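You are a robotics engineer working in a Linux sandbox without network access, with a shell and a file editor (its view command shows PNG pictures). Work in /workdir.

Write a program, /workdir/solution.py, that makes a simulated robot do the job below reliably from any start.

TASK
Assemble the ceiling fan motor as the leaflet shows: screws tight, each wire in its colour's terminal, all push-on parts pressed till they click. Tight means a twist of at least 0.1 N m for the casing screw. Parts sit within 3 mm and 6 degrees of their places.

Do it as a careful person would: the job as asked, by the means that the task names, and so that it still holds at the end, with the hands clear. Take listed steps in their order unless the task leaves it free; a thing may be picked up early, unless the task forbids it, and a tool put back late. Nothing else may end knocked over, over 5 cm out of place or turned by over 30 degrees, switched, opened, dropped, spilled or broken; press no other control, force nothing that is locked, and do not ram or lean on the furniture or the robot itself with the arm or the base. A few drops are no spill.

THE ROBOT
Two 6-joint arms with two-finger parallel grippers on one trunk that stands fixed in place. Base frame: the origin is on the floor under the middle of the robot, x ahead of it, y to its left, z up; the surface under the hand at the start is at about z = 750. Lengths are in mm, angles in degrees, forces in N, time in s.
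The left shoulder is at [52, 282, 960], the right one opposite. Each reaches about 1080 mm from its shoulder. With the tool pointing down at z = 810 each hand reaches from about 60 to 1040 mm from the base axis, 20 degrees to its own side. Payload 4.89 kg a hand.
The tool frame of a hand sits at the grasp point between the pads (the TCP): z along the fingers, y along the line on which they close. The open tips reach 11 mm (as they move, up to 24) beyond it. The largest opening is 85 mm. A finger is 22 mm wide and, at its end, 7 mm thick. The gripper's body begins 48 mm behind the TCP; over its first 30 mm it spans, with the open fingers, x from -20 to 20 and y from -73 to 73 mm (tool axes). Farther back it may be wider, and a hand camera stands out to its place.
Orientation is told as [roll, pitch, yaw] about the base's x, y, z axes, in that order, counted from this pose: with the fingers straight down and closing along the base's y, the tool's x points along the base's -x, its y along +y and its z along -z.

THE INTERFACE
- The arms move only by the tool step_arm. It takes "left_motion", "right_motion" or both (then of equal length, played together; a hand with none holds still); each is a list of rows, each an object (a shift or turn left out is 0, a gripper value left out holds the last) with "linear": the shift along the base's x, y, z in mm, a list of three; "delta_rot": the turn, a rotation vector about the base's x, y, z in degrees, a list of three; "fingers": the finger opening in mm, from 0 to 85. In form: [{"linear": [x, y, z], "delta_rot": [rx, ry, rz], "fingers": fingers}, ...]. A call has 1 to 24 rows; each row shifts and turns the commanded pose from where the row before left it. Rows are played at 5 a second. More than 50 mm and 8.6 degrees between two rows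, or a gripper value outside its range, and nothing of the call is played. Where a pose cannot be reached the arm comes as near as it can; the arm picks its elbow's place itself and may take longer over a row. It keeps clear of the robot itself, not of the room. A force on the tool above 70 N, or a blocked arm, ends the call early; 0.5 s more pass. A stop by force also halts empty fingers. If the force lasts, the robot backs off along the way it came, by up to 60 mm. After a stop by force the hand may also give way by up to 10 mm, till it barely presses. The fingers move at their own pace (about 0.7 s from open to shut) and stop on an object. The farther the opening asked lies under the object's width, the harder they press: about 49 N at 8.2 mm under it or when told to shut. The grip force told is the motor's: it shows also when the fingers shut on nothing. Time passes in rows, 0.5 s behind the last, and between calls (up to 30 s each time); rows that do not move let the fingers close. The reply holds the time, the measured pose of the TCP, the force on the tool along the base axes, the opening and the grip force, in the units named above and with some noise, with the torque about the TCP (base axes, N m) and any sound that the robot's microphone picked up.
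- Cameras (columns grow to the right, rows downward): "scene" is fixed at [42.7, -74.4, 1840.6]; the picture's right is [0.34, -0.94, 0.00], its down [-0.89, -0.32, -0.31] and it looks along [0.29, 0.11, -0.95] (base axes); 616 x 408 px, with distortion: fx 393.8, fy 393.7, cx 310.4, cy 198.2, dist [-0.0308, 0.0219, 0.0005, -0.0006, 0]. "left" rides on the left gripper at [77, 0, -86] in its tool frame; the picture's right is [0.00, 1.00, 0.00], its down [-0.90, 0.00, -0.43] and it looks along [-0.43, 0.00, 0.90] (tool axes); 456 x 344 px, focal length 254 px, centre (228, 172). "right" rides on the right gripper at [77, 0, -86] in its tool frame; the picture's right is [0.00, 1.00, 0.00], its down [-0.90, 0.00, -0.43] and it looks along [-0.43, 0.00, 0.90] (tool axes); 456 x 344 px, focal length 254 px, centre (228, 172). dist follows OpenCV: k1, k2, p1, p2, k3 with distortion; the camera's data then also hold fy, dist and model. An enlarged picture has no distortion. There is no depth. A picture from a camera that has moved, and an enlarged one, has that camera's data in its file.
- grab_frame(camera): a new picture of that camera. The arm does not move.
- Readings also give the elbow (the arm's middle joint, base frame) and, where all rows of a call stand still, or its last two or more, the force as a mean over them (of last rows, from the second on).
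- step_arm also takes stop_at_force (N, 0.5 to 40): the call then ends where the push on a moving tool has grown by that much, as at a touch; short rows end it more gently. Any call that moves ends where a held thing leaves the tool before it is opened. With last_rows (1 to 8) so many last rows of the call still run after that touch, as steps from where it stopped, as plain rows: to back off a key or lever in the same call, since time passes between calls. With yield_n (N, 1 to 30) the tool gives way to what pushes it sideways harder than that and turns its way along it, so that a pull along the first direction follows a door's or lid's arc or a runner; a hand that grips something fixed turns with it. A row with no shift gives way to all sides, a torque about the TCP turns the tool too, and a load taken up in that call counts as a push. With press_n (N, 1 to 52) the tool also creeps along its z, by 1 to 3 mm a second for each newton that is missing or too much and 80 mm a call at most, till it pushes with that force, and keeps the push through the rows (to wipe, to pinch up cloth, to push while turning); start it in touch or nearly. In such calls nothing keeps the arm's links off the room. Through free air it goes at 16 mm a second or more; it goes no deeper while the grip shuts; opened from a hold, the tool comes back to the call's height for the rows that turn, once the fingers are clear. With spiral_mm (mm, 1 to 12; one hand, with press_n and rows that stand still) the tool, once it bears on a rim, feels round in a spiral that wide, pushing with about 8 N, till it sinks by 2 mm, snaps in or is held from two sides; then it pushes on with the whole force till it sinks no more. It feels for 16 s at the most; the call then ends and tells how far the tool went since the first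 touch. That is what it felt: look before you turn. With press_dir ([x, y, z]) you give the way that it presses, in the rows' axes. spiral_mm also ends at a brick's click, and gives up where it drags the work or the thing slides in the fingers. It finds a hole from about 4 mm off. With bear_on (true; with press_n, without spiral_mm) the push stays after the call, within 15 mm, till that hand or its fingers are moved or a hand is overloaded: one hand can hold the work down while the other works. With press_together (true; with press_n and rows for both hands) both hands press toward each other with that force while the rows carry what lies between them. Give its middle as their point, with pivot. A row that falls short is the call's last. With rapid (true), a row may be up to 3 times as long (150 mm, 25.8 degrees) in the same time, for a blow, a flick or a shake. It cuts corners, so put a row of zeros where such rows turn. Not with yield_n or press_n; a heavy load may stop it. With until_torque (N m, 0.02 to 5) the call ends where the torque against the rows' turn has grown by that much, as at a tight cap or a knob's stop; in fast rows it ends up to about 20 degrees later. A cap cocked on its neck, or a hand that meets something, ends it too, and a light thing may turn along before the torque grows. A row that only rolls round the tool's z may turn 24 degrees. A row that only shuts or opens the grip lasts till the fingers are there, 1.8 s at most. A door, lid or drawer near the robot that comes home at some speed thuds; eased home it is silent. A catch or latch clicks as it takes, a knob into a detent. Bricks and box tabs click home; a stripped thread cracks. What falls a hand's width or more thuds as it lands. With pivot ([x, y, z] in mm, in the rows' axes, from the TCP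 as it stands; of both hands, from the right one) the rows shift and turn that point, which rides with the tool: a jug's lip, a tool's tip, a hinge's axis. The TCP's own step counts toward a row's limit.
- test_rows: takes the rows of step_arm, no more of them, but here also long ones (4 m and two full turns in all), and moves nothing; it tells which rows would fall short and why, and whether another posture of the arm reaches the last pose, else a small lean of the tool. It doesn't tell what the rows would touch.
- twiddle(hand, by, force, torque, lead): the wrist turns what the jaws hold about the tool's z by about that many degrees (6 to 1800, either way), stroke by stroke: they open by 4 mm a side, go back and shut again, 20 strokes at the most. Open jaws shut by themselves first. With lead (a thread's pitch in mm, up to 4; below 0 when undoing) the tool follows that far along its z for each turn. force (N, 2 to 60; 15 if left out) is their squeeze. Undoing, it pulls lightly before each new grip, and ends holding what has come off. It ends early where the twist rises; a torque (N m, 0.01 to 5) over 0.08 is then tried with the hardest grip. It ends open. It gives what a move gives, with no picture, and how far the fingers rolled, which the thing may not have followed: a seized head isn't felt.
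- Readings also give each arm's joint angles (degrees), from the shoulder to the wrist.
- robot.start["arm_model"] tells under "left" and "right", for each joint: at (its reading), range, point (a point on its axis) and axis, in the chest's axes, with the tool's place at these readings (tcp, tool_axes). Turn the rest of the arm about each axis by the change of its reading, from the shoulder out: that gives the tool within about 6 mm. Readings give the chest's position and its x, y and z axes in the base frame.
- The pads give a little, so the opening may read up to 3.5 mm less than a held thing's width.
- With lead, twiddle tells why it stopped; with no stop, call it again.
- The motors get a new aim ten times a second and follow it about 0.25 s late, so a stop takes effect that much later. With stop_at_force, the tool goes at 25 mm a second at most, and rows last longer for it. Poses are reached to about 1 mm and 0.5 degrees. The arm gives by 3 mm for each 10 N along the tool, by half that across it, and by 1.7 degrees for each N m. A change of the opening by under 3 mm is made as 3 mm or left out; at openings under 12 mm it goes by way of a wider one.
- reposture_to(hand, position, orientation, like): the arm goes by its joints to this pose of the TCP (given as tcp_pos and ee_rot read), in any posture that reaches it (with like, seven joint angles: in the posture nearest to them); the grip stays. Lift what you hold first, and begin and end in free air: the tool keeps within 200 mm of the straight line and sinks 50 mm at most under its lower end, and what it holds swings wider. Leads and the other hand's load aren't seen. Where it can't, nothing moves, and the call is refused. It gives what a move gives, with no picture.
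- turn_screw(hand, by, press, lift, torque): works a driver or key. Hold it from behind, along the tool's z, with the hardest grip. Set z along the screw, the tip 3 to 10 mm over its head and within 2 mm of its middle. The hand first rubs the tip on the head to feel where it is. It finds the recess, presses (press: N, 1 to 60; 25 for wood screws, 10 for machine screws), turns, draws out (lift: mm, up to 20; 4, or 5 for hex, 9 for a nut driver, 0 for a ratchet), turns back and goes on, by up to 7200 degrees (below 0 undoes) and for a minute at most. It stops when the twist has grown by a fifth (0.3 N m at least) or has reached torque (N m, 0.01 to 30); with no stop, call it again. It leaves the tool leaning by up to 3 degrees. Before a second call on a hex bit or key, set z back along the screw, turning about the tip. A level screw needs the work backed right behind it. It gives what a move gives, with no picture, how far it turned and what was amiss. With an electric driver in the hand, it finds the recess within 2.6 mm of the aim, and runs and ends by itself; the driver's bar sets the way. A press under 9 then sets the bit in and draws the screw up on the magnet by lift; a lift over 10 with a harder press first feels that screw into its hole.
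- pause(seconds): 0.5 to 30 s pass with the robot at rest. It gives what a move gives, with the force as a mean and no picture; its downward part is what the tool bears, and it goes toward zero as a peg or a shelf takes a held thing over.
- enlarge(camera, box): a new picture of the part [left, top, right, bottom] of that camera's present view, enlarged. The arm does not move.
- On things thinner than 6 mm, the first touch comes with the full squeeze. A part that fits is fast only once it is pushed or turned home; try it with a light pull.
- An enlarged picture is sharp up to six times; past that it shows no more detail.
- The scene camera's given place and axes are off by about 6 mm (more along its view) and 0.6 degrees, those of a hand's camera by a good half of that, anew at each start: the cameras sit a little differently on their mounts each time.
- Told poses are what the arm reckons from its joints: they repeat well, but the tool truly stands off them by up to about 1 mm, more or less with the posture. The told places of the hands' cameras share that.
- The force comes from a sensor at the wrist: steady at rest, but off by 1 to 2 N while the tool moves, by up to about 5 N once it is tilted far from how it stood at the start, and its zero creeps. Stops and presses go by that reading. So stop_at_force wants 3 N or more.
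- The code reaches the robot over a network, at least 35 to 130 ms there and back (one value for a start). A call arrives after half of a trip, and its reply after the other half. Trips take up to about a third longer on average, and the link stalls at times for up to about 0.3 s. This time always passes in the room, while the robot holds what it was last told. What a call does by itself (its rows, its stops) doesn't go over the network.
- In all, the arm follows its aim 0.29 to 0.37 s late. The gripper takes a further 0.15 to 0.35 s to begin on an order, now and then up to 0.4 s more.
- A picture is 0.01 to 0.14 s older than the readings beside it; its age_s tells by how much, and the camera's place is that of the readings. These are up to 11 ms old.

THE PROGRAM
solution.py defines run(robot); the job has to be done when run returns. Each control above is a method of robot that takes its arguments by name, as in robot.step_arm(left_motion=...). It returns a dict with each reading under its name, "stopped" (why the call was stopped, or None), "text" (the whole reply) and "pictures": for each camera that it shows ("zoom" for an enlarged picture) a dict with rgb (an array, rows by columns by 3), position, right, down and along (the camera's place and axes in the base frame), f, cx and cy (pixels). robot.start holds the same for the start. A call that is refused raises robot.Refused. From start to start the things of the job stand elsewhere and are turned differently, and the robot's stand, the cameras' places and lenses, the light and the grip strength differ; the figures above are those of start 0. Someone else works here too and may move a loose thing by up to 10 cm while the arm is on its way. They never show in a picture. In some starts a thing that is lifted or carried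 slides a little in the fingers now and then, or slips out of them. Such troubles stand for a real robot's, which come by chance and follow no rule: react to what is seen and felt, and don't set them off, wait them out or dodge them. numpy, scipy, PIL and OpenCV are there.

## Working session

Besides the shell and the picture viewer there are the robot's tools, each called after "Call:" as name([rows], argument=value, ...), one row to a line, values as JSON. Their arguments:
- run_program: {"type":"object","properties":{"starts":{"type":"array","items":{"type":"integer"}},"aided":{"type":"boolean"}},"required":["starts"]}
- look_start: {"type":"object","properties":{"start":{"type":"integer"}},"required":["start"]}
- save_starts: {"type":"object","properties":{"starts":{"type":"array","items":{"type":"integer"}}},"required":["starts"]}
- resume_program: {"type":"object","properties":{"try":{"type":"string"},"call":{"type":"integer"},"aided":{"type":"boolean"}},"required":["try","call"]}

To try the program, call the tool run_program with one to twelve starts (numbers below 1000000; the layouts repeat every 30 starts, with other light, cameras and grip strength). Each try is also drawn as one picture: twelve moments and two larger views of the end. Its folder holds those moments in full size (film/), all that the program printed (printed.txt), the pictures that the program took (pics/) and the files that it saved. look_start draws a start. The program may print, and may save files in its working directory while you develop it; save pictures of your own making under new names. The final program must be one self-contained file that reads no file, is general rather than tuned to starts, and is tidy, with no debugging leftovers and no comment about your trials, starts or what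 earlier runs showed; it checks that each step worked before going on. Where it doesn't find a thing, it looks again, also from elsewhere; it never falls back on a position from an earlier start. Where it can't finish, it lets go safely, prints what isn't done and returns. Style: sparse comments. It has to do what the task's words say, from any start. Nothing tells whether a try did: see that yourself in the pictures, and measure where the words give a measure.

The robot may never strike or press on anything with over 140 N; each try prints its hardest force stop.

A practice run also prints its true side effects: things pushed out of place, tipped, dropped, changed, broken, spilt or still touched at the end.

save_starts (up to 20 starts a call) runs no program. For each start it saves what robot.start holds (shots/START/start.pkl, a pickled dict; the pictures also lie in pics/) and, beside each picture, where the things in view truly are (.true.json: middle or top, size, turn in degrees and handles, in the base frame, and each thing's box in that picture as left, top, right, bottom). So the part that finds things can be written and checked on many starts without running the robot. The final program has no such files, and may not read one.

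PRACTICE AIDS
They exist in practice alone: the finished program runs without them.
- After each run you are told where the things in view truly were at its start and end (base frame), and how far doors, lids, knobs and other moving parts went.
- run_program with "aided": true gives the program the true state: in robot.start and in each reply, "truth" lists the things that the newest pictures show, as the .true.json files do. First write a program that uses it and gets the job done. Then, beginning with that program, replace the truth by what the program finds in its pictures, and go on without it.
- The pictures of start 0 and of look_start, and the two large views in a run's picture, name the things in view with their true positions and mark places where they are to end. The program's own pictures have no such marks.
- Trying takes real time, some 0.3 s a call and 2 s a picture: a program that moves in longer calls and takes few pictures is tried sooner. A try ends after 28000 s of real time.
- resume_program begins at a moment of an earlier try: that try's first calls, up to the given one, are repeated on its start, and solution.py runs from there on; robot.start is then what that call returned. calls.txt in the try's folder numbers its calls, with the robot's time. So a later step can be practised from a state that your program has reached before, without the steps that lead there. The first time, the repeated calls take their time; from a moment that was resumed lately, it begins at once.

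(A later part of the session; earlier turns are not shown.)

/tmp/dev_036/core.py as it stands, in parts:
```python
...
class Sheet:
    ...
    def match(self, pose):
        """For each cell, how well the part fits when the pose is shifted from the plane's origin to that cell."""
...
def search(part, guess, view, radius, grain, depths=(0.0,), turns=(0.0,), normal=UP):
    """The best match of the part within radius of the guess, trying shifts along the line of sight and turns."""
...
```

Call:
run_program(starts=[41,46,69,44,49,91,96,97,43,95], aided=true)

```text
start 41: the program ran to its end; ended at 252 s after 149 calls; force stops 0; side effects: none; picture: runs/037_start41/film.png
truly, at the start (base frame, mm): fan rotor middle [624.0, -255.0, 773.0], turned -90.0 degrees; wound stator middle [454.0, -245.0, 828.0], turned -70.0 degrees; brass spacer middle [368.0, 381.0, 770.0], turned 82.0 degrees; upper fan casing middle [589.0, 235.0, 784.0], turned -65.0 degrees; stop collar middle [414.0, 110.0, 775.0], turned -90.0 degrees; red-sealed bearing middle [414.0, 305.0, 775.0], turned -90.0 degrees; blue-sealed bearing middle [414.0, 235.0, 775.0], turned -90.0 degrees; nylon terminal holder middle [403.0, -108.0, 771.0], turned -78.0 degrees; running capacitor middle [435.0, -351.0, 775.0], turned -149.0 degrees; red wire tail middle [574.0, -370.0, 798.0], turned -90.0 degrees; blue wire tail middle [484.0, -370.0, 798.0], turned -90.0 degrees; black wire tail middle [529.0, -370.0, 798.0], turned -90.0 degrees; rubber shaft cap middle [725.0, -364.0, 770.0], turned -8.0 degrees; red screwdriver middle [529.0, -445.0, 777.0], turned -180.0 degrees; lower fan casing middle [564.0, -40.0, 777.0], turned -90.0 degrees; fan leaflet middle [861.0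, 60.0, 883.0], turned -88.0 degrees
truly, at the end (base frame, mm): fan rotor middle [624.0, -255.0, 773.0], turned -90.0 degrees; wound stator middle [454.0, -245.0, 828.0], turned -70.0 degrees; brass spacer middle [368.0, 381.0, 770.0], turned 82.0 degrees; upper fan casing middle [589.0, 235.0, 784.0], turned -65.0 degrees; stop collar middle [414.0, 110.0, 775.0], turned -90.0 degrees; red-sealed bearing middle [414.0, 305.0, 775.0], turned -90.0 degrees; blue-sealed bearing middle [414.0, 235.0, 775.0], turned -90.0 degrees; casing screw middle [605.0, -31.0, 769.0], turned -1.0 degrees; casing screw middle [624.0, -42.0, 769.0], turned 123.0 degrees; casing screw middle [594.0, -38.0, 769.0], turned 133.0 degrees; nylon terminal holder middle [403.0, -108.0, 771.0], turned -78.0 degrees; running capacitor middle [435.0, -351.0, 775.0], turned -149.0 degrees; rubber shaft cap middle [725.0, -364.0, 770.0], turned -8.0 degrees

start 46: the program ran to its end; ended at 338 s after 194 calls; force stops 0; side effects: none; picture: runs/037_start46/film.png
truly, at the start (base frame, mm): fan rotor middle [624.0, -205.0, 773.0], turned -90.0 degrees; wound stator middle [454.0, -195.0, 828.0], turned -70.0 degrees; brass spacer middle [347.0, 139.0, 758.0], turned 168.0 degrees; upper fan casing middle [602.0, 356.0, 784.0], turned -94.0 degrees; stop collar middle [414.0, 160.0, 775.0], turned -90.0 degrees; red-sealed bearing middle [414.0, 355.0, 775.0], turned -90.0 degrees; blue-sealed bearing middle [414.0, 285.0, 775.0], turned -90.0 degrees; casing screw middle [349.0, -3.0, 754.0], turned 32.0 degrees; casing screw middle [348.0, -209.0, 754.0], turned 100.0 degrees; casing screw middle [342.0, -116.0, 754.0], turned 164.0 degrees; nylon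 terminal holder middle [403.0, -58.0, 771.0], turned -78.0 degrees; running capacitor middle [381.0, -372.0, 775.0], turned 161.0 degrees; red wire tail middle [574.0, -320.0, 798.0], turned -90.0 degrees; blue wire tail middle [484.0, -320.0, 798.0], turned -90.0 degrees; black wire tail middle [529.0, -320.0, 798.0], turned -90.0 degrees; rubber shaft cap middle [689.0, -90.0, 770.0], turned 117.0 degrees
truly, at the end (base frame, mm): fan rotor middle [624.0, -205.0, 773.0], turned -90.0 degrees; wound stator middle [454.0, -195.0, 828.0], turned -70.0 degrees; brass spacer middle [347.0, 139.0, 758.0], turned 168.0 degrees; upper fan casing middle [602.0, 356.0, 784.0], turned -94.0 degrees; stop collar middle [414.0, 160.0, 775.0], turned -90.0 degrees; red-sealed bearing middle [414.0, 355.0, 775.0], turned -90.0 degrees; blue-sealed bearing middle [414.0, 285.0, 775.0], turned -90.0 degrees; casing screw middle [620.0, 6.0, 774.0], turned 35.0 degrees; casing screw middle [627.0, 10.0, 773.0], turned 87.0 degrees; casing screw middle [617.0, 2.0, 769.0], turned -114.0 degrees; nylon terminal holder middle [403.0, -58.0, 771.0], turned -78.0 degrees; running capacitor middle [381.0, -372.0, 775.0], turned 161.0 degrees; red wire tail middle [574.0, -320.0, 798.0], turned -90.0 degrees; blue wire tail middle [484.0, -320.0, 798.0], turned -90.0 degrees; black wire tail middle [529.0, -320.0, 798.0], turned -90.0 degrees; rubber shaft cap middle [689.0, -90.0, 770.0], turned 117.0 degrees

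start 69: the program ran to its end; ended at 316 s after 173 calls; force stops 0; side effects: none; picture: runs/037_start69/film.png
truly, at the start (base frame, mm): fan rotor middle [624.0, -205.0, 773.0], turned -90.0 degrees; wound stator middle [454.0, -195.0, 828.0], turned -70.0 degrees; brass spacer middle [386.0, 467.0, 761.0], turned 176.0 degrees; upper fan casing middle [608.0, 376.0, 784.0], turned 172.0 degrees; stop collar middle [414.0, 160.0, 775.0], turned -90.0 degrees; red-sealed bearing middle [414.0, 355.0, 775.0], turned -90.0 degrees; blue-sealed bearing middle [414.0, 285.0, 775.0], turned -90.0 degrees; casing screw middle [355.0, 118.0, 760.0], turned -138.0 degrees; casing screw middle [425.0, 108.0, 766.0], turned 120.0 degrees; casing screw middle [349.0, -107.0, 754.0], turned -26.0 degrees; nylon terminal holder middle [403.0, -58.0, 771.0], turned -78.0 degrees; running capacitor middle [397.0, -373.0, 775.0], turned -99.0 degrees; red wire tail middle [574.0, -320.0, 798.0], turned -90.0 degrees; blue wire tail middle [484.0, -320.0, 798.0], turned -90.0 degrees; black wire tail middle [529.0, -320.0, 798.0], turned -90.0 degrees; rubber shaft cap middle [702.0, -334.0, 770.0], turned -20.0 degrees
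truly, at the end (base frame, mm): fan rotor middle [624.0, -205.0, 773.0], turned -90.0 degrees; wound stator middle [454.0, -195.0, 828.0], turned -70.0 degrees; brass spacer middle [386.0, 467.0, 761.0], turned 176.0 degrees; upper fan casing middle [608.0, 376.0, 784.0], turned 172.0 degrees; stop collar middle [414.0, 160.0, 775.0], turned -90.0 degrees; red-sealed bearing middle [414.0, 355.0, 775.0], turned -90.0 degrees; blue-sealed bearing middle [414.0, 285.0, 775.0], turned -90.0 degrees; casing screw middle [622.0, -6.0, 769.0], turned -178.0 degrees; casing screw middle [626.0, 3.0, 773.0], turned -64.0 degrees; casing screw middle [608.0, 17.0, 769.0], turned 119.0 degrees; nylon terminal holder middle [403.0, -58.0, 771.0], turned -78.0 degrees; running capacitor middle [397.0, -373.0, 775.0], turned -99.0 degrees; red wire tail middle [574.0, -320.0, 798.0], turned -90.0 degrees; blue wire tail middle [484.0, -320.0, 798.0], turned -90.0 degrees; black wire tail middle [529.0, -320.0, 798.0], turned -90.0 degrees; rubber shaft cap middle [702.0, -334.0, 770.0], turned -20.0 degrees

start 44: the program ran to its end; ended at 285 s after 156 calls; force stops 0; side effects: none; picture: runs/037_start44/film.png
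truly, at the start (base frame, mm): fan rotor middle [474.0, -255.0, 773.0], turned -90.0 degrees; wound stator middle [304.0, -245.0, 828.0], turned -70.0 degrees; brass spacer middle [186.0, 230.0, 761.0], turned -92.0 degrees; upper fan casing middle [462.0, 334.0, 784.0], turned 43.0 degrees; stop collar middle [264.0, 110.0, 775.0], turned -90.0 degrees; red-sealed bearing middle [264.0, 305.0, 775.0], turned -90.0 degrees; blue-sealed bearing middle [264.0, 235.0, 775.0], turned -90.0 degrees; casing screw middle [275.0, -24.0, 766.0], turned -132.0 degrees; casing screw middle [185.0, 296.0, 754.0], turned -20.0 degrees; casing screw middle [231.0, 167.0, 766.0], turned -157.0 degrees; nylon terminal holder middle [253.0, -108.0, 771.0], turned -78.0 degrees; running capacitor middle [339.0, -399.0, 776.0], turned 61.0 degrees; red wire tail middle [424.0, -370.0, 798.0], turned -90.0 degrees; blue wire tail middle [334.0, -370.0, 798.0], turned -90.0 degrees; black wire tail middle [379.0, -370.0, 798.0], turned -90.0 degrees; rubber shaft cap middle [552.0, -365.0, 770.0], turned 167.0 degrees
truly, at the end (base frame, mm): fan rotor middle [474.0, -255.0, 773.0], turned -90.0 degrees; wound stator middle [304.0, -245.0, 828.0], turned -70.0 degrees; brass spacer middle [186.0, 230.0, 761.0], turned -92.0 degrees; upper fan casing middle [462.0, 334.0, 784.0], turned 43.0 degrees; stop collar middle [264.0, 110.0, 775.0], turned -90.0 degrees; red-sealed bearing middle [264.0, 305.0, 775.0], turned -90.0 degrees; blue-sealed bearing middle [264.0, 235.0, 775.0], turned -90.0 degrees; casing screw middle [454.0, -60.0, 769.0], turned 16.0 degrees; casing screw middle [477.0, -40.0, 773.0], turned -161.0 degrees; casing screw middle [464.0, -22.0, 769.0], turned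 171.0 degrees; nylon terminal holder middle [253.0, -108.0, 771.0], turned -78.0 degrees; running capacitor middle [339.0, -399.0, 776.0], turned 61.0 degrees; red wire tail middle [424.0, -370.0, 798.0], turned -90.0 degrees; blue wire tail middle [334.0, -370.0, 798.0], turned -90.0 degrees; black wire tail middle [379.0, -370.0, 798.0], turned -90.0 degrees; rubber shaft cap middle [552.0, -365.0, 770.0], turned 167.0 degrees

start 49: the program ran to its end; ended at 310 s after 184 calls; force stops 0; side effects: none; picture: runs/037_start49/film.png
truly, at the start (base frame, mm): fan rotor middle [581.0, -180.0, 773.0], turned -179.0 degrees; wound stator middle [404.0, -195.0, 828.0], turned -70.0 degrees; brass spacer middle [316.0, 219.0, 770.0], turned -65.0 degrees; upper fan casing middle [539.0, 285.0, 784.0], turned -65.0 degrees; stop collar middle [364.0, 160.0, 775.0], turned -90.0 degrees; red-sealed bearing middle [364.0, 355.0, 775.0], turned -90.0 degrees; blue-sealed bearing middle [364.0, 285.0, 775.0], turned -90.0 degrees; casing screw middle [297.0, 399.0, 754.0], turned 150.0 degrees; casing screw middle [315.0, 328.0, 764.0], turned -89.0 degrees; casing screw middle [348.0, 198.0, 766.0], turned 176.0 degrees; nylon terminal holder middle [304.0, -39.0, 770.0], turned -95.0 degrees; running capacitor middle [343.0, -333.0, 775.0], turned -130.0 degrees; red wire tail middle [524.0, -320.0, 798.0], turned -90.0 degrees; blue wire tail middle [434.0, -320.0, 798.0], turned -90.0 degrees; black wire tail middle [479.0, -320.0, 798.0], turned -90.0 degrees; rubber shaft cap middle [666.0, -334.0, 770.0], turned -92.0 degrees
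truly, at the end (base frame, mm): fan rotor middle [581.0, -180.0, 773.0], turned -179.0 degrees; wound stator middle [404.0, -195.0, 828.0], turned -70.0 degrees; brass spacer middle [316.0, 219.0, 770.0], turned -65.0 degrees; upper fan casing middle [539.0, 285.0, 784.0], turned -65.0 degrees; stop collar middle [364.0, 160.0, 775.0], turned -90.0 degrees; red-sealed bearing middle [364.0, 355.0, 775.0], turned -90.0 degrees; blue-sealed bearing middle [364.0, 285.0, 775.0], turned -90.0 degrees; casing screw middle [564.0, 22.0, 769.0], turned 56.0 degrees; casing screw middle [546.0, -2.0, 769.0], turned -33.0 degrees; casing screw middle [561.0, 2.0, 769.0], turned -130.0 degrees; nylon terminal holder middle [304.0, -39.0, 770.0], turned -95.0 degrees; running capacitor middle [342.0, -335.0, 776.0], turned -130.0 degrees; red wire tail middle [524.0, -320.0, 798.0], turned -90.0 degrees; blue wire tail middle [434.0, -320.0, 798.0], turned -90.0 degrees; black wire tail middle [479.0, -320.0, 798.0], turned -90.0 degrees; rubber shaft cap middle [666.0, -334.0, 770.0], turned -92.0 degrees

start 91: the program ran to its end; ended at 276 s after 164 calls; force stops 0; side effects: none; picture: runs/037_start91/film.png
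truly, at the start (base frame, mm): fan rotor middle [474.0, -205.0, 773.0], turned -90.0 degrees; wound stator middle [304.0, -195.0, 828.0], turned -70.0 degrees; brass spacer middle [220.0, 134.0, 770.0], turned -170.0 degrees; upper fan casing middle [470.0, 376.0, 784.0], turned -179.0 degrees; stop collar middle [264.0, 160.0, 775.0], turned -90.0 degrees; red-sealed bearing middle [264.0, 355.0, 775.0], turned -90.0 degrees; blue-sealed bearing middle [264.0, 285.0, 775.0], turned -90.0 degrees; casing screw middle [290.0, 238.0, 766.0], turned 137.0 degrees; casing screw middle [200.0, -226.0, 754.0], turned -174.0 degrees; casing screw middle [230.0, 73.0, 766.0], turned -127.0 degrees; nylon terminal holder middle [253.0, -22.0, 771.0], turned -29.0 degrees; running capacitor middle [212.0, -329.0, 775.0], turned 17.0 degrees; red wire tail middle [424.0, -320.0, 798.0], turned -90.0 degrees; blue wire tail middle [334.0, -320.0, 798.0], turned -90.0 degrees; black wire tail middle [379.0, -320.0, 798.0], turned -90.0 degrees; rubber shaft cap middle [549.0, -68.0, 770.0], turned 74.0 degrees
truly, at the end (base frame, mm): fan rotor middle [474.0, -205.0, 773.0], turned -90.0 degrees; wound stator middle [304.0, -195.0, 828.0], turned -70.0 degrees; brass spacer middle [220.0, 134.0, 770.0], turned -170.0 degrees; upper fan casing middle [470.0, 376.0, 784.0], turned -179.0 degrees; stop collar middle [264.0, 160.0, 775.0], turned -90.0 degrees; red-sealed bearing middle [264.0, 355.0, 775.0], turned -90.0 degrees; blue-sealed bearing middle [264.0, 285.0, 775.0], turned -90.0 degrees; casing screw middle [456.0, 32.0, 775.0], turned 152.0 degrees; casing screw middle [476.0, 4.0, 769.0], turned -49.0 degrees; nylon terminal holder middle [253.0, -22.0,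 771.0], turned -29.0 degrees; running capacitor middle [212.0, -329.0, 775.0], turned 17.0 degrees; red wire tail middle [424.0, -320.0, 798.0], turned -90.0 degrees; blue wire tail middle [334.0, -320.0, 798.0], turned -90.0 degrees; black wire tail middle [379.0, -320.0, 798.0], turned -90.0 degrees; rubber shaft cap middle [549.0, -68.0, 770.0], turned 74.0 degrees

start 96: the program ran to its end; ended at 512 s after 318 calls; force stops 0; side effects: none; picture: runs/037_start96/film.png
truly, at the start (base frame, mm): fan rotor middle [474.0, -255.0, 773.0], turned -90.0 degrees; wound stator middle [304.0, -245.0, 828.0], turned -70.0 degrees; brass spacer middle [212.0, -27.0, 770.0], turned -35.0 degrees; upper fan casing middle [446.0, 292.0, 784.0], turned 164.0 degrees; stop collar middle [264.0, 110.0, 775.0], turned -90.0 degrees; red-sealed bearing middle [264.0, 305.0, 775.0], turned -90.0 degrees; blue-sealed bearing middle [264.0, 235.0, 775.0], turned -90.0 degrees; nylon terminal holder middle [253.0, -108.0, 771.0], turned -78.0 degrees; running capacitor middle [220.0, -362.0, 775.0], turned 20.0 degrees; red wire tail middle [424.0, -370.0, 798.0], turned -90.0 degrees; blue wire tail middle [334.0, -370.0, 798.0], turned -90.0 degrees; black wire tail middle [379.0, -370.0, 798.0], turned -90.0 degrees; rubber shaft cap middle [546.0, -375.0, 770.0], turned 33.0 degrees; fan leaflet middle [702.0, -70.0, 883.0], turned -86.0 degrees; lower fan casing middle [414.0, -40.0, 777.0], turned -90.0 degrees; fan job board middle [394.0, -40.0, 763.0], turned -90.0 degrees
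truly, at the end (base frame, mm): fan rotor middle [474.0, -255.0, 773.0], turned -90.0 degrees; wound stator middle [304.0, -245.0, 828.0], turned -70.0 degrees; brass spacer middle [212.0, -27.0, 770.0], turned -35.0 degrees; upper fan casing middle [446.0, 292.0, 784.0], turned 164.0 degrees; stop collar middle [264.0, 110.0, 775.0], turned -90.0 degrees; red-sealed bearing middle [264.0, 305.0, 775.0], turned -90.0 degrees; blue-sealed bearing middle [264.0, 235.0, 775.0], turned -90.0 degrees; casing screw middle [454.0, -51.0, 769.0], turned 12.0 degrees; casing screw middle [463.0, -45.0, 769.0], turned 38.0 degrees; casing screw middle [471.0, -38.0, 769.0], turned 38.0 degrees; nylon terminal holder middle [253.0, -108.0, 771.0], turned -78.0 degrees; running capacitor middle [220.0, -362.0, 776.0], turned 20.0 degrees; red wire tail middle [424.0, -370.0, 798.0], turned -90.0 degrees; blue wire tail middle [334.0, -370.0, 798.0], turned -90.0 degrees; black wire tail middle [379.0, -370.0, 798.0], turned -90.0 degrees; rubber shaft cap middle [546.0, -375.0, 770.0], turned 33.0 degrees

start 97: the program ran to its end; ended at 447 s after 264 calls; force stops 0; side effects: none; picture: runs/037_start97/film.png
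truly, at the start (base frame, mm): fan rotor middle [524.0, -155.0, 773.0], turned -90.0 degrees; wound stator middle [289.0, -178.0, 824.0], turned -6.0 degrees; brass spacer middle [308.0, 449.0, 770.0], turned -19.0 degrees; upper fan casing middle [495.0, 429.0, 784.0], turned -21.0 degrees; stop collar middle [314.0, 210.0, 775.0], turned -90.0 degrees; red-sealed bearing middle [314.0, 405.0, 775.0], turned -90.0 degrees; blue-sealed bearing middle [314.0, 335.0, 775.0], turned -90.0 degrees; casing screw middle [251.0, 342.0, 754.0], turned -114.0 degrees; casing screw middle [277.0, 316.0, 766.0], turned 96.0 degrees; casing screw middle [330.0, 241.0, 766.0], turned -65.0 degrees; nylon terminal holder middle [276.0, -6.0, 771.0], turned 127.0 degrees; running capacitor middle [286.0, -318.0, 776.0], turned 120.0 degrees; red wire tail middle [474.0, -270.0, 798.0], turned -90.0 degrees; blue wire tail middle [384.0, -270.0, 798.0], turned -90.0 degrees; black wire tail middle [429.0, -270.0, 798.0], turned -90.0 degrees; rubber shaft cap middle [567.0, -323.0, 770.0], turned -33.0 degrees
truly, at the end (base frame, mm): fan rotor middle [524.0, -155.0, 773.0], turned -90.0 degrees; wound stator middle [289.0, -178.0, 824.0], turned -6.0 degrees; brass spacer middle [308.0, 449.0, 770.0], turned -19.0 degrees; upper fan casing middle [495.0, 429.0, 784.0], turned -21.0 degrees; stop collar middle [314.0, 210.0, 775.0], turned -90.0 degrees; red-sealed bearing middle [314.0, 405.0, 775.0], turned -90.0 degrees; blue-sealed bearing middle [314.0, 335.0, 775.0], turned -90.0 degrees; casing screw middle [514.0, 73.0, 769.0], turned -122.0 degrees; casing screw middle [511.0, 66.0, 773.0], turned -76.0 degrees; casing screw middle [524.0, 55.0, 774.0], turned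 -150.0 degrees; nylon terminal holder middle [276.0, -6.0, 771.0], turned 127.0 degrees; running capacitor middle [286.0, -318.0, 776.0], turned 120.0 degrees; red wire tail middle [474.0, -270.0, 798.0], turned -90.0 degrees; blue wire tail middle [384.0, -270.0, 798.0], turned -90.0 degrees; black wire tail middle [429.0, -270.0, 798.0], turned -90.0 degrees; rubber shaft cap middle [567.0, -323.0, 770.0], turned -33.0 degrees

start 43: the program ran to its end; ended at 505 s after 321 calls; force stops 0; side effects: none; picture: runs/037_start43/film.png
truly, at the start (base frame, mm): fan rotor middle [574.0, -105.0, 773.0], turned -90.0 degrees; wound stator middle [404.0, -95.0, 828.0], turned -70.0 degrees; brass spacer middle [296.0, 137.0, 763.0], turned -101.0 degrees; upper fan casing middle [561.0, 474.0, 784.0], turned 74.0 degrees; stop collar middle [364.0, 260.0, 775.0], turned -90.0 degrees; red-sealed bearing middle [364.0, 455.0, 775.0], turned -90.0 degrees; blue-sealed bearing middle [364.0, 385.0, 775.0], turned -90.0 degrees; casing screw middle [478.0, 314.0, 766.0], turned -123.0 degrees; casing screw middle [294.0, 380.0, 754.0], turned 152.0 degrees; casing screw middle [534.0, 231.0, 766.0], turned 23.0 degrees; nylon terminal holder middle [353.0, 42.0, 771.0], turned -78.0 degrees; running capacitor middle [340.0, -206.0, 775.0], turned -68.0 degrees; red wire tail middle [524.0, -220.0, 798.0], turned -90.0 degrees; blue wire tail middle [434.0, -220.0, 798.0], turned -90.0 degrees; black wire tail middle [479.0, -220.0, 798.0], turned -90.0 degrees; rubber shaft cap middle [645.0, -228.0, 770.0], turned 57.0 degrees
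truly, at the end (base frame, mm): fan rotor middle [574.0, -105.0, 773.0], turned -90.0 degrees; wound stator middle [404.0, -95.0, 828.0], turned -70.0 degrees; brass spacer middle [296.0, 137.0, 763.0], turned -101.0 degrees; upper fan casing middle [561.0, 474.0, 784.0], turned 74.0 degrees; stop collar middle [364.0, 260.0, 775.0], turned -90.0 degrees; red-sealed bearing middle [364.0, 455.0, 775.0], turned -90.0 degrees; blue-sealed bearing middle [364.0, 385.0, 775.0], turned -90.0 degrees; casing screw middle [547.0, 122.0, 769.0], turned -97.0 degrees; casing screw middle [558.0, 98.0, 769.0], turned -135.0 degrees; casing screw middle [565.0, 109.0, 769.0], turned -77.0 degrees; nylon terminal holder middle [353.0, 42.0, 771.0], turned -78.0 degrees; running capacitor middle [340.0, -206.0, 775.0], turned -68.0 degrees; red wire tail middle [524.0, -220.0, 798.0], turned -90.0 degrees; blue wire tail middle [434.0, -220.0, 798.0], turned -90.0 degrees; black wire tail middle [479.0, -220.0, 798.0], turned -90.0 degrees; rubber shaft cap middle [645.0, -228.0, 770.0], turned 57.0 degrees

start 95: the program ran to its end; ended at 235 s after 129 calls; force stops 0; side effects: none; picture: runs/037_start95/film.png
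truly, at the start (base frame, mm): fan rotor middle [624.0, -155.0, 773.0], turned -90.0 degrees; wound stator middle [394.0, -167.0, 825.0], turned -34.0 degrees; brass spacer middle [370.0, 371.0, 770.0], turned 14.0 degrees; upper fan casing middle [594.0, 366.0, 784.0], turned 107.0 degrees; stop collar middle [414.0, 210.0, 775.0], turned -90.0 degrees; red-sealed bearing middle [414.0, 405.0, 775.0], turned -90.0 degrees; blue-sealed bearing middle [414.0, 335.0, 775.0], turned -90.0 degrees; casing screw middle [381.0, 277.0, 766.0], turned -127.0 degrees; casing screw middle [573.0, 204.0, 766.0], turned 155.0 degrees; casing screw middle [360.0, 248.0, 765.0], turned 180.0 degrees; nylon terminal holder middle [403.0, -8.0, 771.0], turned -78.0 degrees; running capacitor middle [371.0, -328.0, 776.0], turned -151.0 degrees; red wire tail middle [574.0, -270.0, 798.0], turned -90.0 degrees; blue wire tail middle [484.0, -270.0, 798.0], turned -90.0 degrees; black wire tail middle [529.0, -270.0, 798.0], turned -90.0 degrees; rubber shaft cap middle [667.0, -287.0, 770.0], turned -49.0 degrees
truly, at the end (base frame, mm): fan rotor middle [624.0, -155.0, 773.0], turned -90.0 degrees; wound stator middle [394.0, -167.0, 825.0], turned -34.0 degrees; brass spacer middle [370.0, 371.0, 770.0], turned 14.0 degrees; upper fan casing middle [594.0, 366.0, 784.0], turned 107.0 degrees; stop collar middle [414.0, 210.0, 775.0], turned -90.0 degrees; red-sealed bearing middle [414.0, 405.0, 775.0], turned -90.0 degrees; blue-sealed bearing middle [414.0, 335.0, 775.0], turned -90.0 degrees; casing screw middle [595.0, 57.0, 769.0], turned -101.0 degrees; casing screw middle [591.0, 83.0, 769.0], turned 11.0 degrees; casing screw middle [616.0, 59.0, 769.0], turned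 113.0 degrees; nylon terminal holder middle [403.0, -8.0, 771.0], turned -78.0 degrees; running capacitor middle [371.0, -328.0, 776.0], turned -151.0 degrees; red wire tail middle [574.0, -270.0, 798.0], turned -90.0 degrees; blue wire tail middle [484.0, -270.0, 798.0], turned -90.0 degrees; black wire tail middle [529.0, -270.0, 798.0], turned -90.0 degrees; rubber shaft cap middle [667.0, -287.0, 770.0], turned -49.0 degrees
```

```bash
cd /workdir; grep -E "TROUBLE|FAILED" runs/037*/log.txt | cut -c1-140; cat > dev/t20.py <<'EOF'
import re,glob,sys
Z=lambda l: float(re.search(r'p\[[-\d.]+,[-\d.]+,([\d.]+)',l)[1])
for lg in sorted(glob.glob(f'/workdir/runs/{sys.argv[1]}*/log.txt')):
    L=open(lg).read().split('\n')
    for i,l in enumerate(L):
        m=re.match(r'#(\d+) t\d+ pick screw (\w+) <([-\d.]+),([-\d.]+),([-\d.]+) t([\d.]+) b\S+ y([-\d.]+)> ([\d.]+) ([\d.]+) ([\d.]+)',l)
        if not m: continue
        ins=next((re.search(r't([\d.]+) b([-\d]+).*> (.*)',k) for k in L[i::-1] if 'inspect screw ' in k),None)
        e=next(k for k in range(i+2,len(L)) if (' f=' in L[k] and any('stop_at_force=4' in x for x in L[i:k])) or L[k].startswith('#'))
        t=max(k for k in range(i,e) if 'stop_at' in L[k]); end=next(k for k in range(e,len(L)) if not re.match(r'\s+\d+ [LR]1 ',L[k]))
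        print(lg.split('/')[3][9:],m[1],'s',ins[3],'t',ins[1],'skew %.0f'%((float(m[7])-float(ins[2])+90)%180-90),'c',m[10][:-3],'touch %.1f'%(Z(L[t])-float(m[5])),'' if 'TOUCH' in L[t] else 'NO','lift',*['%.1f'%(Z(x)-Z(L[t])) for x in L[t+1:e]],'op',*[re.search(r'op([\d.]+)',x)[1] for x in L[e+1:end:2]],'dz %.1f'%(Z(L[end-1])-Z(L[e-1])))
    print('   inspects',sum('inspect' in l for l in L),'spots',sum('spot screw ' in l for l in L))
EOF
python3 dev/t20.py 037
```

```text
runs/037_start43/log.txt:#128 t203 TROUBLE Trouble('the right arm fell short')
runs/037_start43/log.txt:#141 t208 TROUBLE Trouble('the right arm fell short')
runs/037_start43/log.txt:#154 t212 TROUBLE Trouble('the right arm fell short')
runs/037_start43/log.txt:#272 t422 TROUBLE Trouble('the screw slipped out')
runs/037_start49/log.txt:#71 t125 TROUBLE Trouble('the fingers missed the screw')
runs/037_start96/log.txt:#76 t132 TROUBLE Trouble('the fingers missed the screw')
runs/037_start96/log.txt:#98 t163 TROUBLE Trouble('the fingers missed the screw')
runs/037_start96/log.txt:#120 t195 TROUBLE Trouble('the fingers missed the screw')
runs/037_start96/log.txt:#143 t226 TROUBLE Trouble('the fingers missed the screw')
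runs/037_start96/log.txt:#165 t255 TROUBLE Trouble('the fingers missed the screw')
runs/037_start96/log.txt:#253 t397 TROUBLE Trouble('the screw slipped out')
runs/037_start96/log.txt:#298 t474 TROUBLE Trouble('the screw slipped out')
runs/037_start97/log.txt:#125 t213 TROUBLE Trouble('a finger met something beside the screw')
41 60 s 0.64 t 79.4 skew 65 c 139 touch -1.7  lift 2.1 op 21.3 dz 0.0
41 80 s 0.79 t 80.2 skew -0 c 3 touch -1.0  lift 1.2 op 4.8 dz 0.0
41 98 s 0.89 t 79.7 skew -83 c 162 touch -1.8  lift 2.2 op 20.7 dz 0.0
41 118 s 0.83 t 80.3 skew -0 c 2 touch -0.9  lift 1.1 op 4.8 dz 0.0
41 136 s 0.90 t 79.2 skew 0 c 21 touch -0.8  lift 1.0 op 4.8 dz 0.0
   inspects 5 spots 1
43 61 s 0.83 t 78.7 skew -0 c 1 touch -1.2  lift 1.0 op 4.9 dz 0.0
43 99 s 0.84 t 79.7 skew 82 c 130 touch -2.4  lift 2.2 op 20.8 dz 0.1
43 173 s 0.71 t 79.7 skew 0 c 2 touch -1.5  lift 1.1 op 4.9 dz 0.2
43 263 s 0.79 t 79.5 skew -0 c 14 touch -1.2  lift 1.0 op 4.9 dz 0.0
43 288 s 0.77 t 79.7 skew 75 c 131 touch -2.1  lift 2.0 op 21.3 dz 0.0
43 309 s 0.85 t 80.6 skew 0 c 2 touch -1.3  lift 1.2 op 4.3 dz 0.1
   inspects 19 spots 4
44 62 s 0.80 t 80.6 skew 77 c 130 touch -2.6  lift 2.0 op 21.3 dz 0.0
44 82 s 0.78 t 80.1 skew -0 c 2 touch -1.7  lift 0.8 op 4.8 dz 0.1
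44 99 s 0.87 t 79.5 skew 0 c 1 touch -1.5  lift 0.8 op 4.8 dz 0.1
44 120 s 0.64 t 79.5 skew -75 c 116 touch -2.8  lift 1.9 op 21.3 dz 0.1
44 143 s 0.65 t 79.6 skew -0 c 1 touch -1.7  lift 1.0 op 4.8 dz 0.2
   inspects 5 spots 1
46 60 s 0.76 t 80.5 skew -20 c 113 touch -2.4  lift 1.1 op 13.0 11.2 dz 0.0
46 83 s 0.84 t 79.9 skew -0 c 2 touch -1.8  lift 1.0 op 4.7 dz 0.0
46 102 s 0.82 t 79.9 skew 71 c 127 touch -2.6  lift 2.1 op 21.2 dz 0.3
46 123 s 0.84 t 79.7 skew 0 c 2 touch -2.0  lift 1.3 op 4.7 dz 0.0
46 156 s 0.83 t 79.8 skew 23 c 114 touch -2.3  lift 0.7 2.8 op 13.7 11.2 11.2 dz 0.1
46 181 s 0.82 t 79.8 skew 0 c 2 touch -1.8  lift 0.8 op 4.7 dz 0.1
   inspects 8 spots 2
49 61 s 0.86 t 90.4 skew -0 c 7 touch -1.0  lift 1.0 op 0.0 18.0 dz 11.9
49 83 s 0.80 t 90.1 skew 90 c 121 touch -1.9  lift 2.1 op 20.0 dz 0.0
49 102 s 0.83 t 80.2 skew 0 c 2 touch -1.0  lift 1.1 op 4.8 dz 0.6
49 120 s 0.83 t 79.3 skew -0 c 8 touch -0.7  lift 0.9 op 4.8 dz 0.0
49 150 s 0.86 t 79.2 skew -71 c 151 touch -1.5  lift 2.1 op 21.2 dz 0.0
49 171 s 0.76 t 80.3 skew -0 c 2 touch -0.8  lift 0.7 op 4.4 dz 0.3
   inspects 6 spots 1
69 62 s 0.81 t 31.4 skew 0 c 101 touch -1.8  lift 1.1 op 10.8 dz 0.1
69 82 s 0.80 t 79.8 skew 0 c 2 touch -1.5  lift 1.1 op 4.3 dz 0.0
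69 100 s 0.83 t 79.7 skew -0 c 100 touch -1.7  lift 1.2 op 10.3 dz 0.1
69 119 s 0.80 t 80.1 skew -0 c 2 touch -1.6  lift 1.1 op 4.8 dz 0.0
69 137 s 0.80 t 79.3 skew -12 c 107 touch -2.0  lift 1.6 op 11.2 11.2 dz 0.0
69 160 s 0.79 t 80.5 skew -0 c 2 touch -1.6  lift 1.2 op 4.3 dz 0.0
   inspects 6 spots 1
91 62 s 0.79 t 80.0 skew 0 c 120 touch -1.5  lift 1.1 op 10.4 dz 0.0
91 82 s 0.78 t 79.8 skew -0 c 2 touch -1.5  lift 1.0 op 4.4 dz 0.0
91 111 s 0.68 t 80.6 skew -84 c 144 touch -2.2  lift 2.2 op 20.4 dz 0.3
91 133 s 0.74 t 81.1 skew 0 c 2 touch -1.5  lift 1.0 op 4.4 dz 0.0
91 151 s 0.83 t 79.5 skew -0 c 2 touch -1.5  lift 1.0 op 4.8 dz 0.1
   inspects 5 spots 1
95 61 s 0.80 t 79.7 skew 0 c 102 touch -1.0  lift 0.9 op 10.3 dz -0.1
95 82 s 0.69 t 81.4 skew 0 c 2 touch -0.6  lift 0.9 op 4.8 dz 0.1
95 100 s 0.75 t 73.4 skew -0 c 21 touch -0.7  lift 1.2 op 4.8 dz 0.0
95 118 s 0.79 t 79.7 skew 0 c 2 touch -0.6  lift 0.8 op 4.8 dz 0.1
   inspects 4 spots 1
96 61 s 0.77 t 79.7 skew 68 c 157 touch -2.4  lift 2.4 op 18.0 14.3 10.5 5.3 34.7 dz 17.9
96 83 s 0.86 t 79.5 skew 79 c 204 touch -2.5  lift 2.0 op 18.0 13.9 9.9 5.9 34.1 dz 19.0
96 105 s 0.84 t 79.7 skew 79 c 204 touch -2.6  lift 1.9 op 17.7 13.6 9.6 5.9 34.1 dz 18.9
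96 127 s 0.83 t 79.5 skew 79 c 205 touch -2.4  lift 1.9 op 17.7 13.6 9.3 6.8 33.5 dz 18.4
96 150 s 0.84 t 79.6 skew 79 c 205 touch -2.4  lift 2.2 op 18.0 13.9 9.9 5.9 34.1 dz 18.0
96 172 s 0.84 t 79.5 skew 79 c 205 touch -2.5  lift 2.0 op 18.3 14.3 10.5 4.3 dz 0.1
96 198 s 0.71 t 80.5 skew 0 c 2 touch -1.4  lift 0.9 op 4.7 dz 0.1
96 216 s 0.76 t 79.4 skew 0 c 1 touch -1.4  lift 0.8 op 4.3 dz 0.0
96 243 s 0.84 t 79.3 skew 0 c 2 touch -1.2  lift 0.8 op 4.7 dz 0.0
96 269 s 0.85 t 80.6 skew -0 c 100 touch -2.0  lift 1.3 op 10.5 dz 0.0
96 290 s 0.73 t 80.9 skew -0 c 2 touch -1.5  lift 1.0 op 4.7 dz 0.0
96 305 s 0.73 t 79.7 skew -0 c 2 touch -1.4  lift 0.9 op 4.7 dz 0.1
   inspects 14 spots 3
97 61 s 0.74 t 78.9 skew -0 c 7 touch -1.1  lift 1.2 op 4.8 dz 0.0
97 81 s 0.86 t 79.5 skew 59 c 146 touch -1.9  lift 2.3 op 18.9 14.1 12.5 12.2 dz -0.3
97 119 s 0.78 t 79.8 skew 0 c 1 touch 5.1  lift 16.9 op dz 0.0
97 132 s 0.73 t 80.0 skew -0 c 101 touch -1.0  lift 0.8 op 10.2 dz 0.1
97 151 s 0.78 t 80.1 skew -0 c 2 touch -1.3  lift 1.3 op 4.8 dz 0.1
97 248 s 0.92 t 79.7 skew 0 c 17 touch -0.6  lift 1.0 op 4.8 dz 0.1
   inspects 17 spots 3
```

```bash
cd /workdir && wc -l dev/*.py | tail -50 && cat dev/ll.sh && cat dev/sub.py
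```

```text
     8 dev/e6.py
    36 dev/e7.py
     8 dev/final.py
    80 dev/geo.py
    19 dev/insp.py
   456 dev/job.py
    35 dev/lib0.py
    14 dev/main.py
    10 dev/mv.py
   238 dev/parts.py
    48 dev/setup.py
     6 dev/sub.py
    26 dev/t1.py
    10 dev/t10.py
    21 dev/t11.py
    11 dev/t12.py
    31 dev/t13.py
    22 dev/t14.py
    22 dev/t15.py
    21 dev/t16.py
    11 dev/t17.py
    15 dev/t18.py
    18 dev/t19.py
    31 dev/t2.py
    12 dev/t20.py
    16 dev/t21.py
    27 dev/t22.py
    13 dev/t23.py
    13 dev/t24.py
    14 dev/t25.py
     9 dev/t3.py
    20 dev/t4.py
    18 dev/t5.py
    19 dev/t6.py
    23 dev/t7.py
    23 dev/t8.py
    18 dev/t9.py
    30 dev/util.py
    10 dev/vv.py
   367 dev/work.py
    45 dev/x1.py
    53 dev/x2.py
    40 dev/x3.py
    30 dev/x4.py
    24 dev/x5.py
    17 dev/x6.py
    12 dev/x7.py
    23 dev/x8.py
    21 dev/x9.py
  3249 total
#!/bin/bash
# ll.sh RUN_START first last [width]: log slice
d=$(printf "/workdir/runs/%03d_start%s" ${1%_*} ${1#*_})
awk -v a=$2 -v b=$3 '{n=$1; sub("#","",n); if (n ~ /^[0-9]+$/) cur=n+0; if (cur>=a && cur<=b) print}' $d/log.txt | grep -v CHECKPOINT | cut -c1-${4:-170}
def sub(f, *pairs):
    s=open(f'/workdir/dev/{f}.py').read()
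    for a,b in zip(pairs[::2],pairs[1::2]):
        assert s.count(a)==1,(f,a,s.count(a))
        s=s.replace(a,b)
    open(f'/workdir/dev/{f}.py','w').write(s)
```

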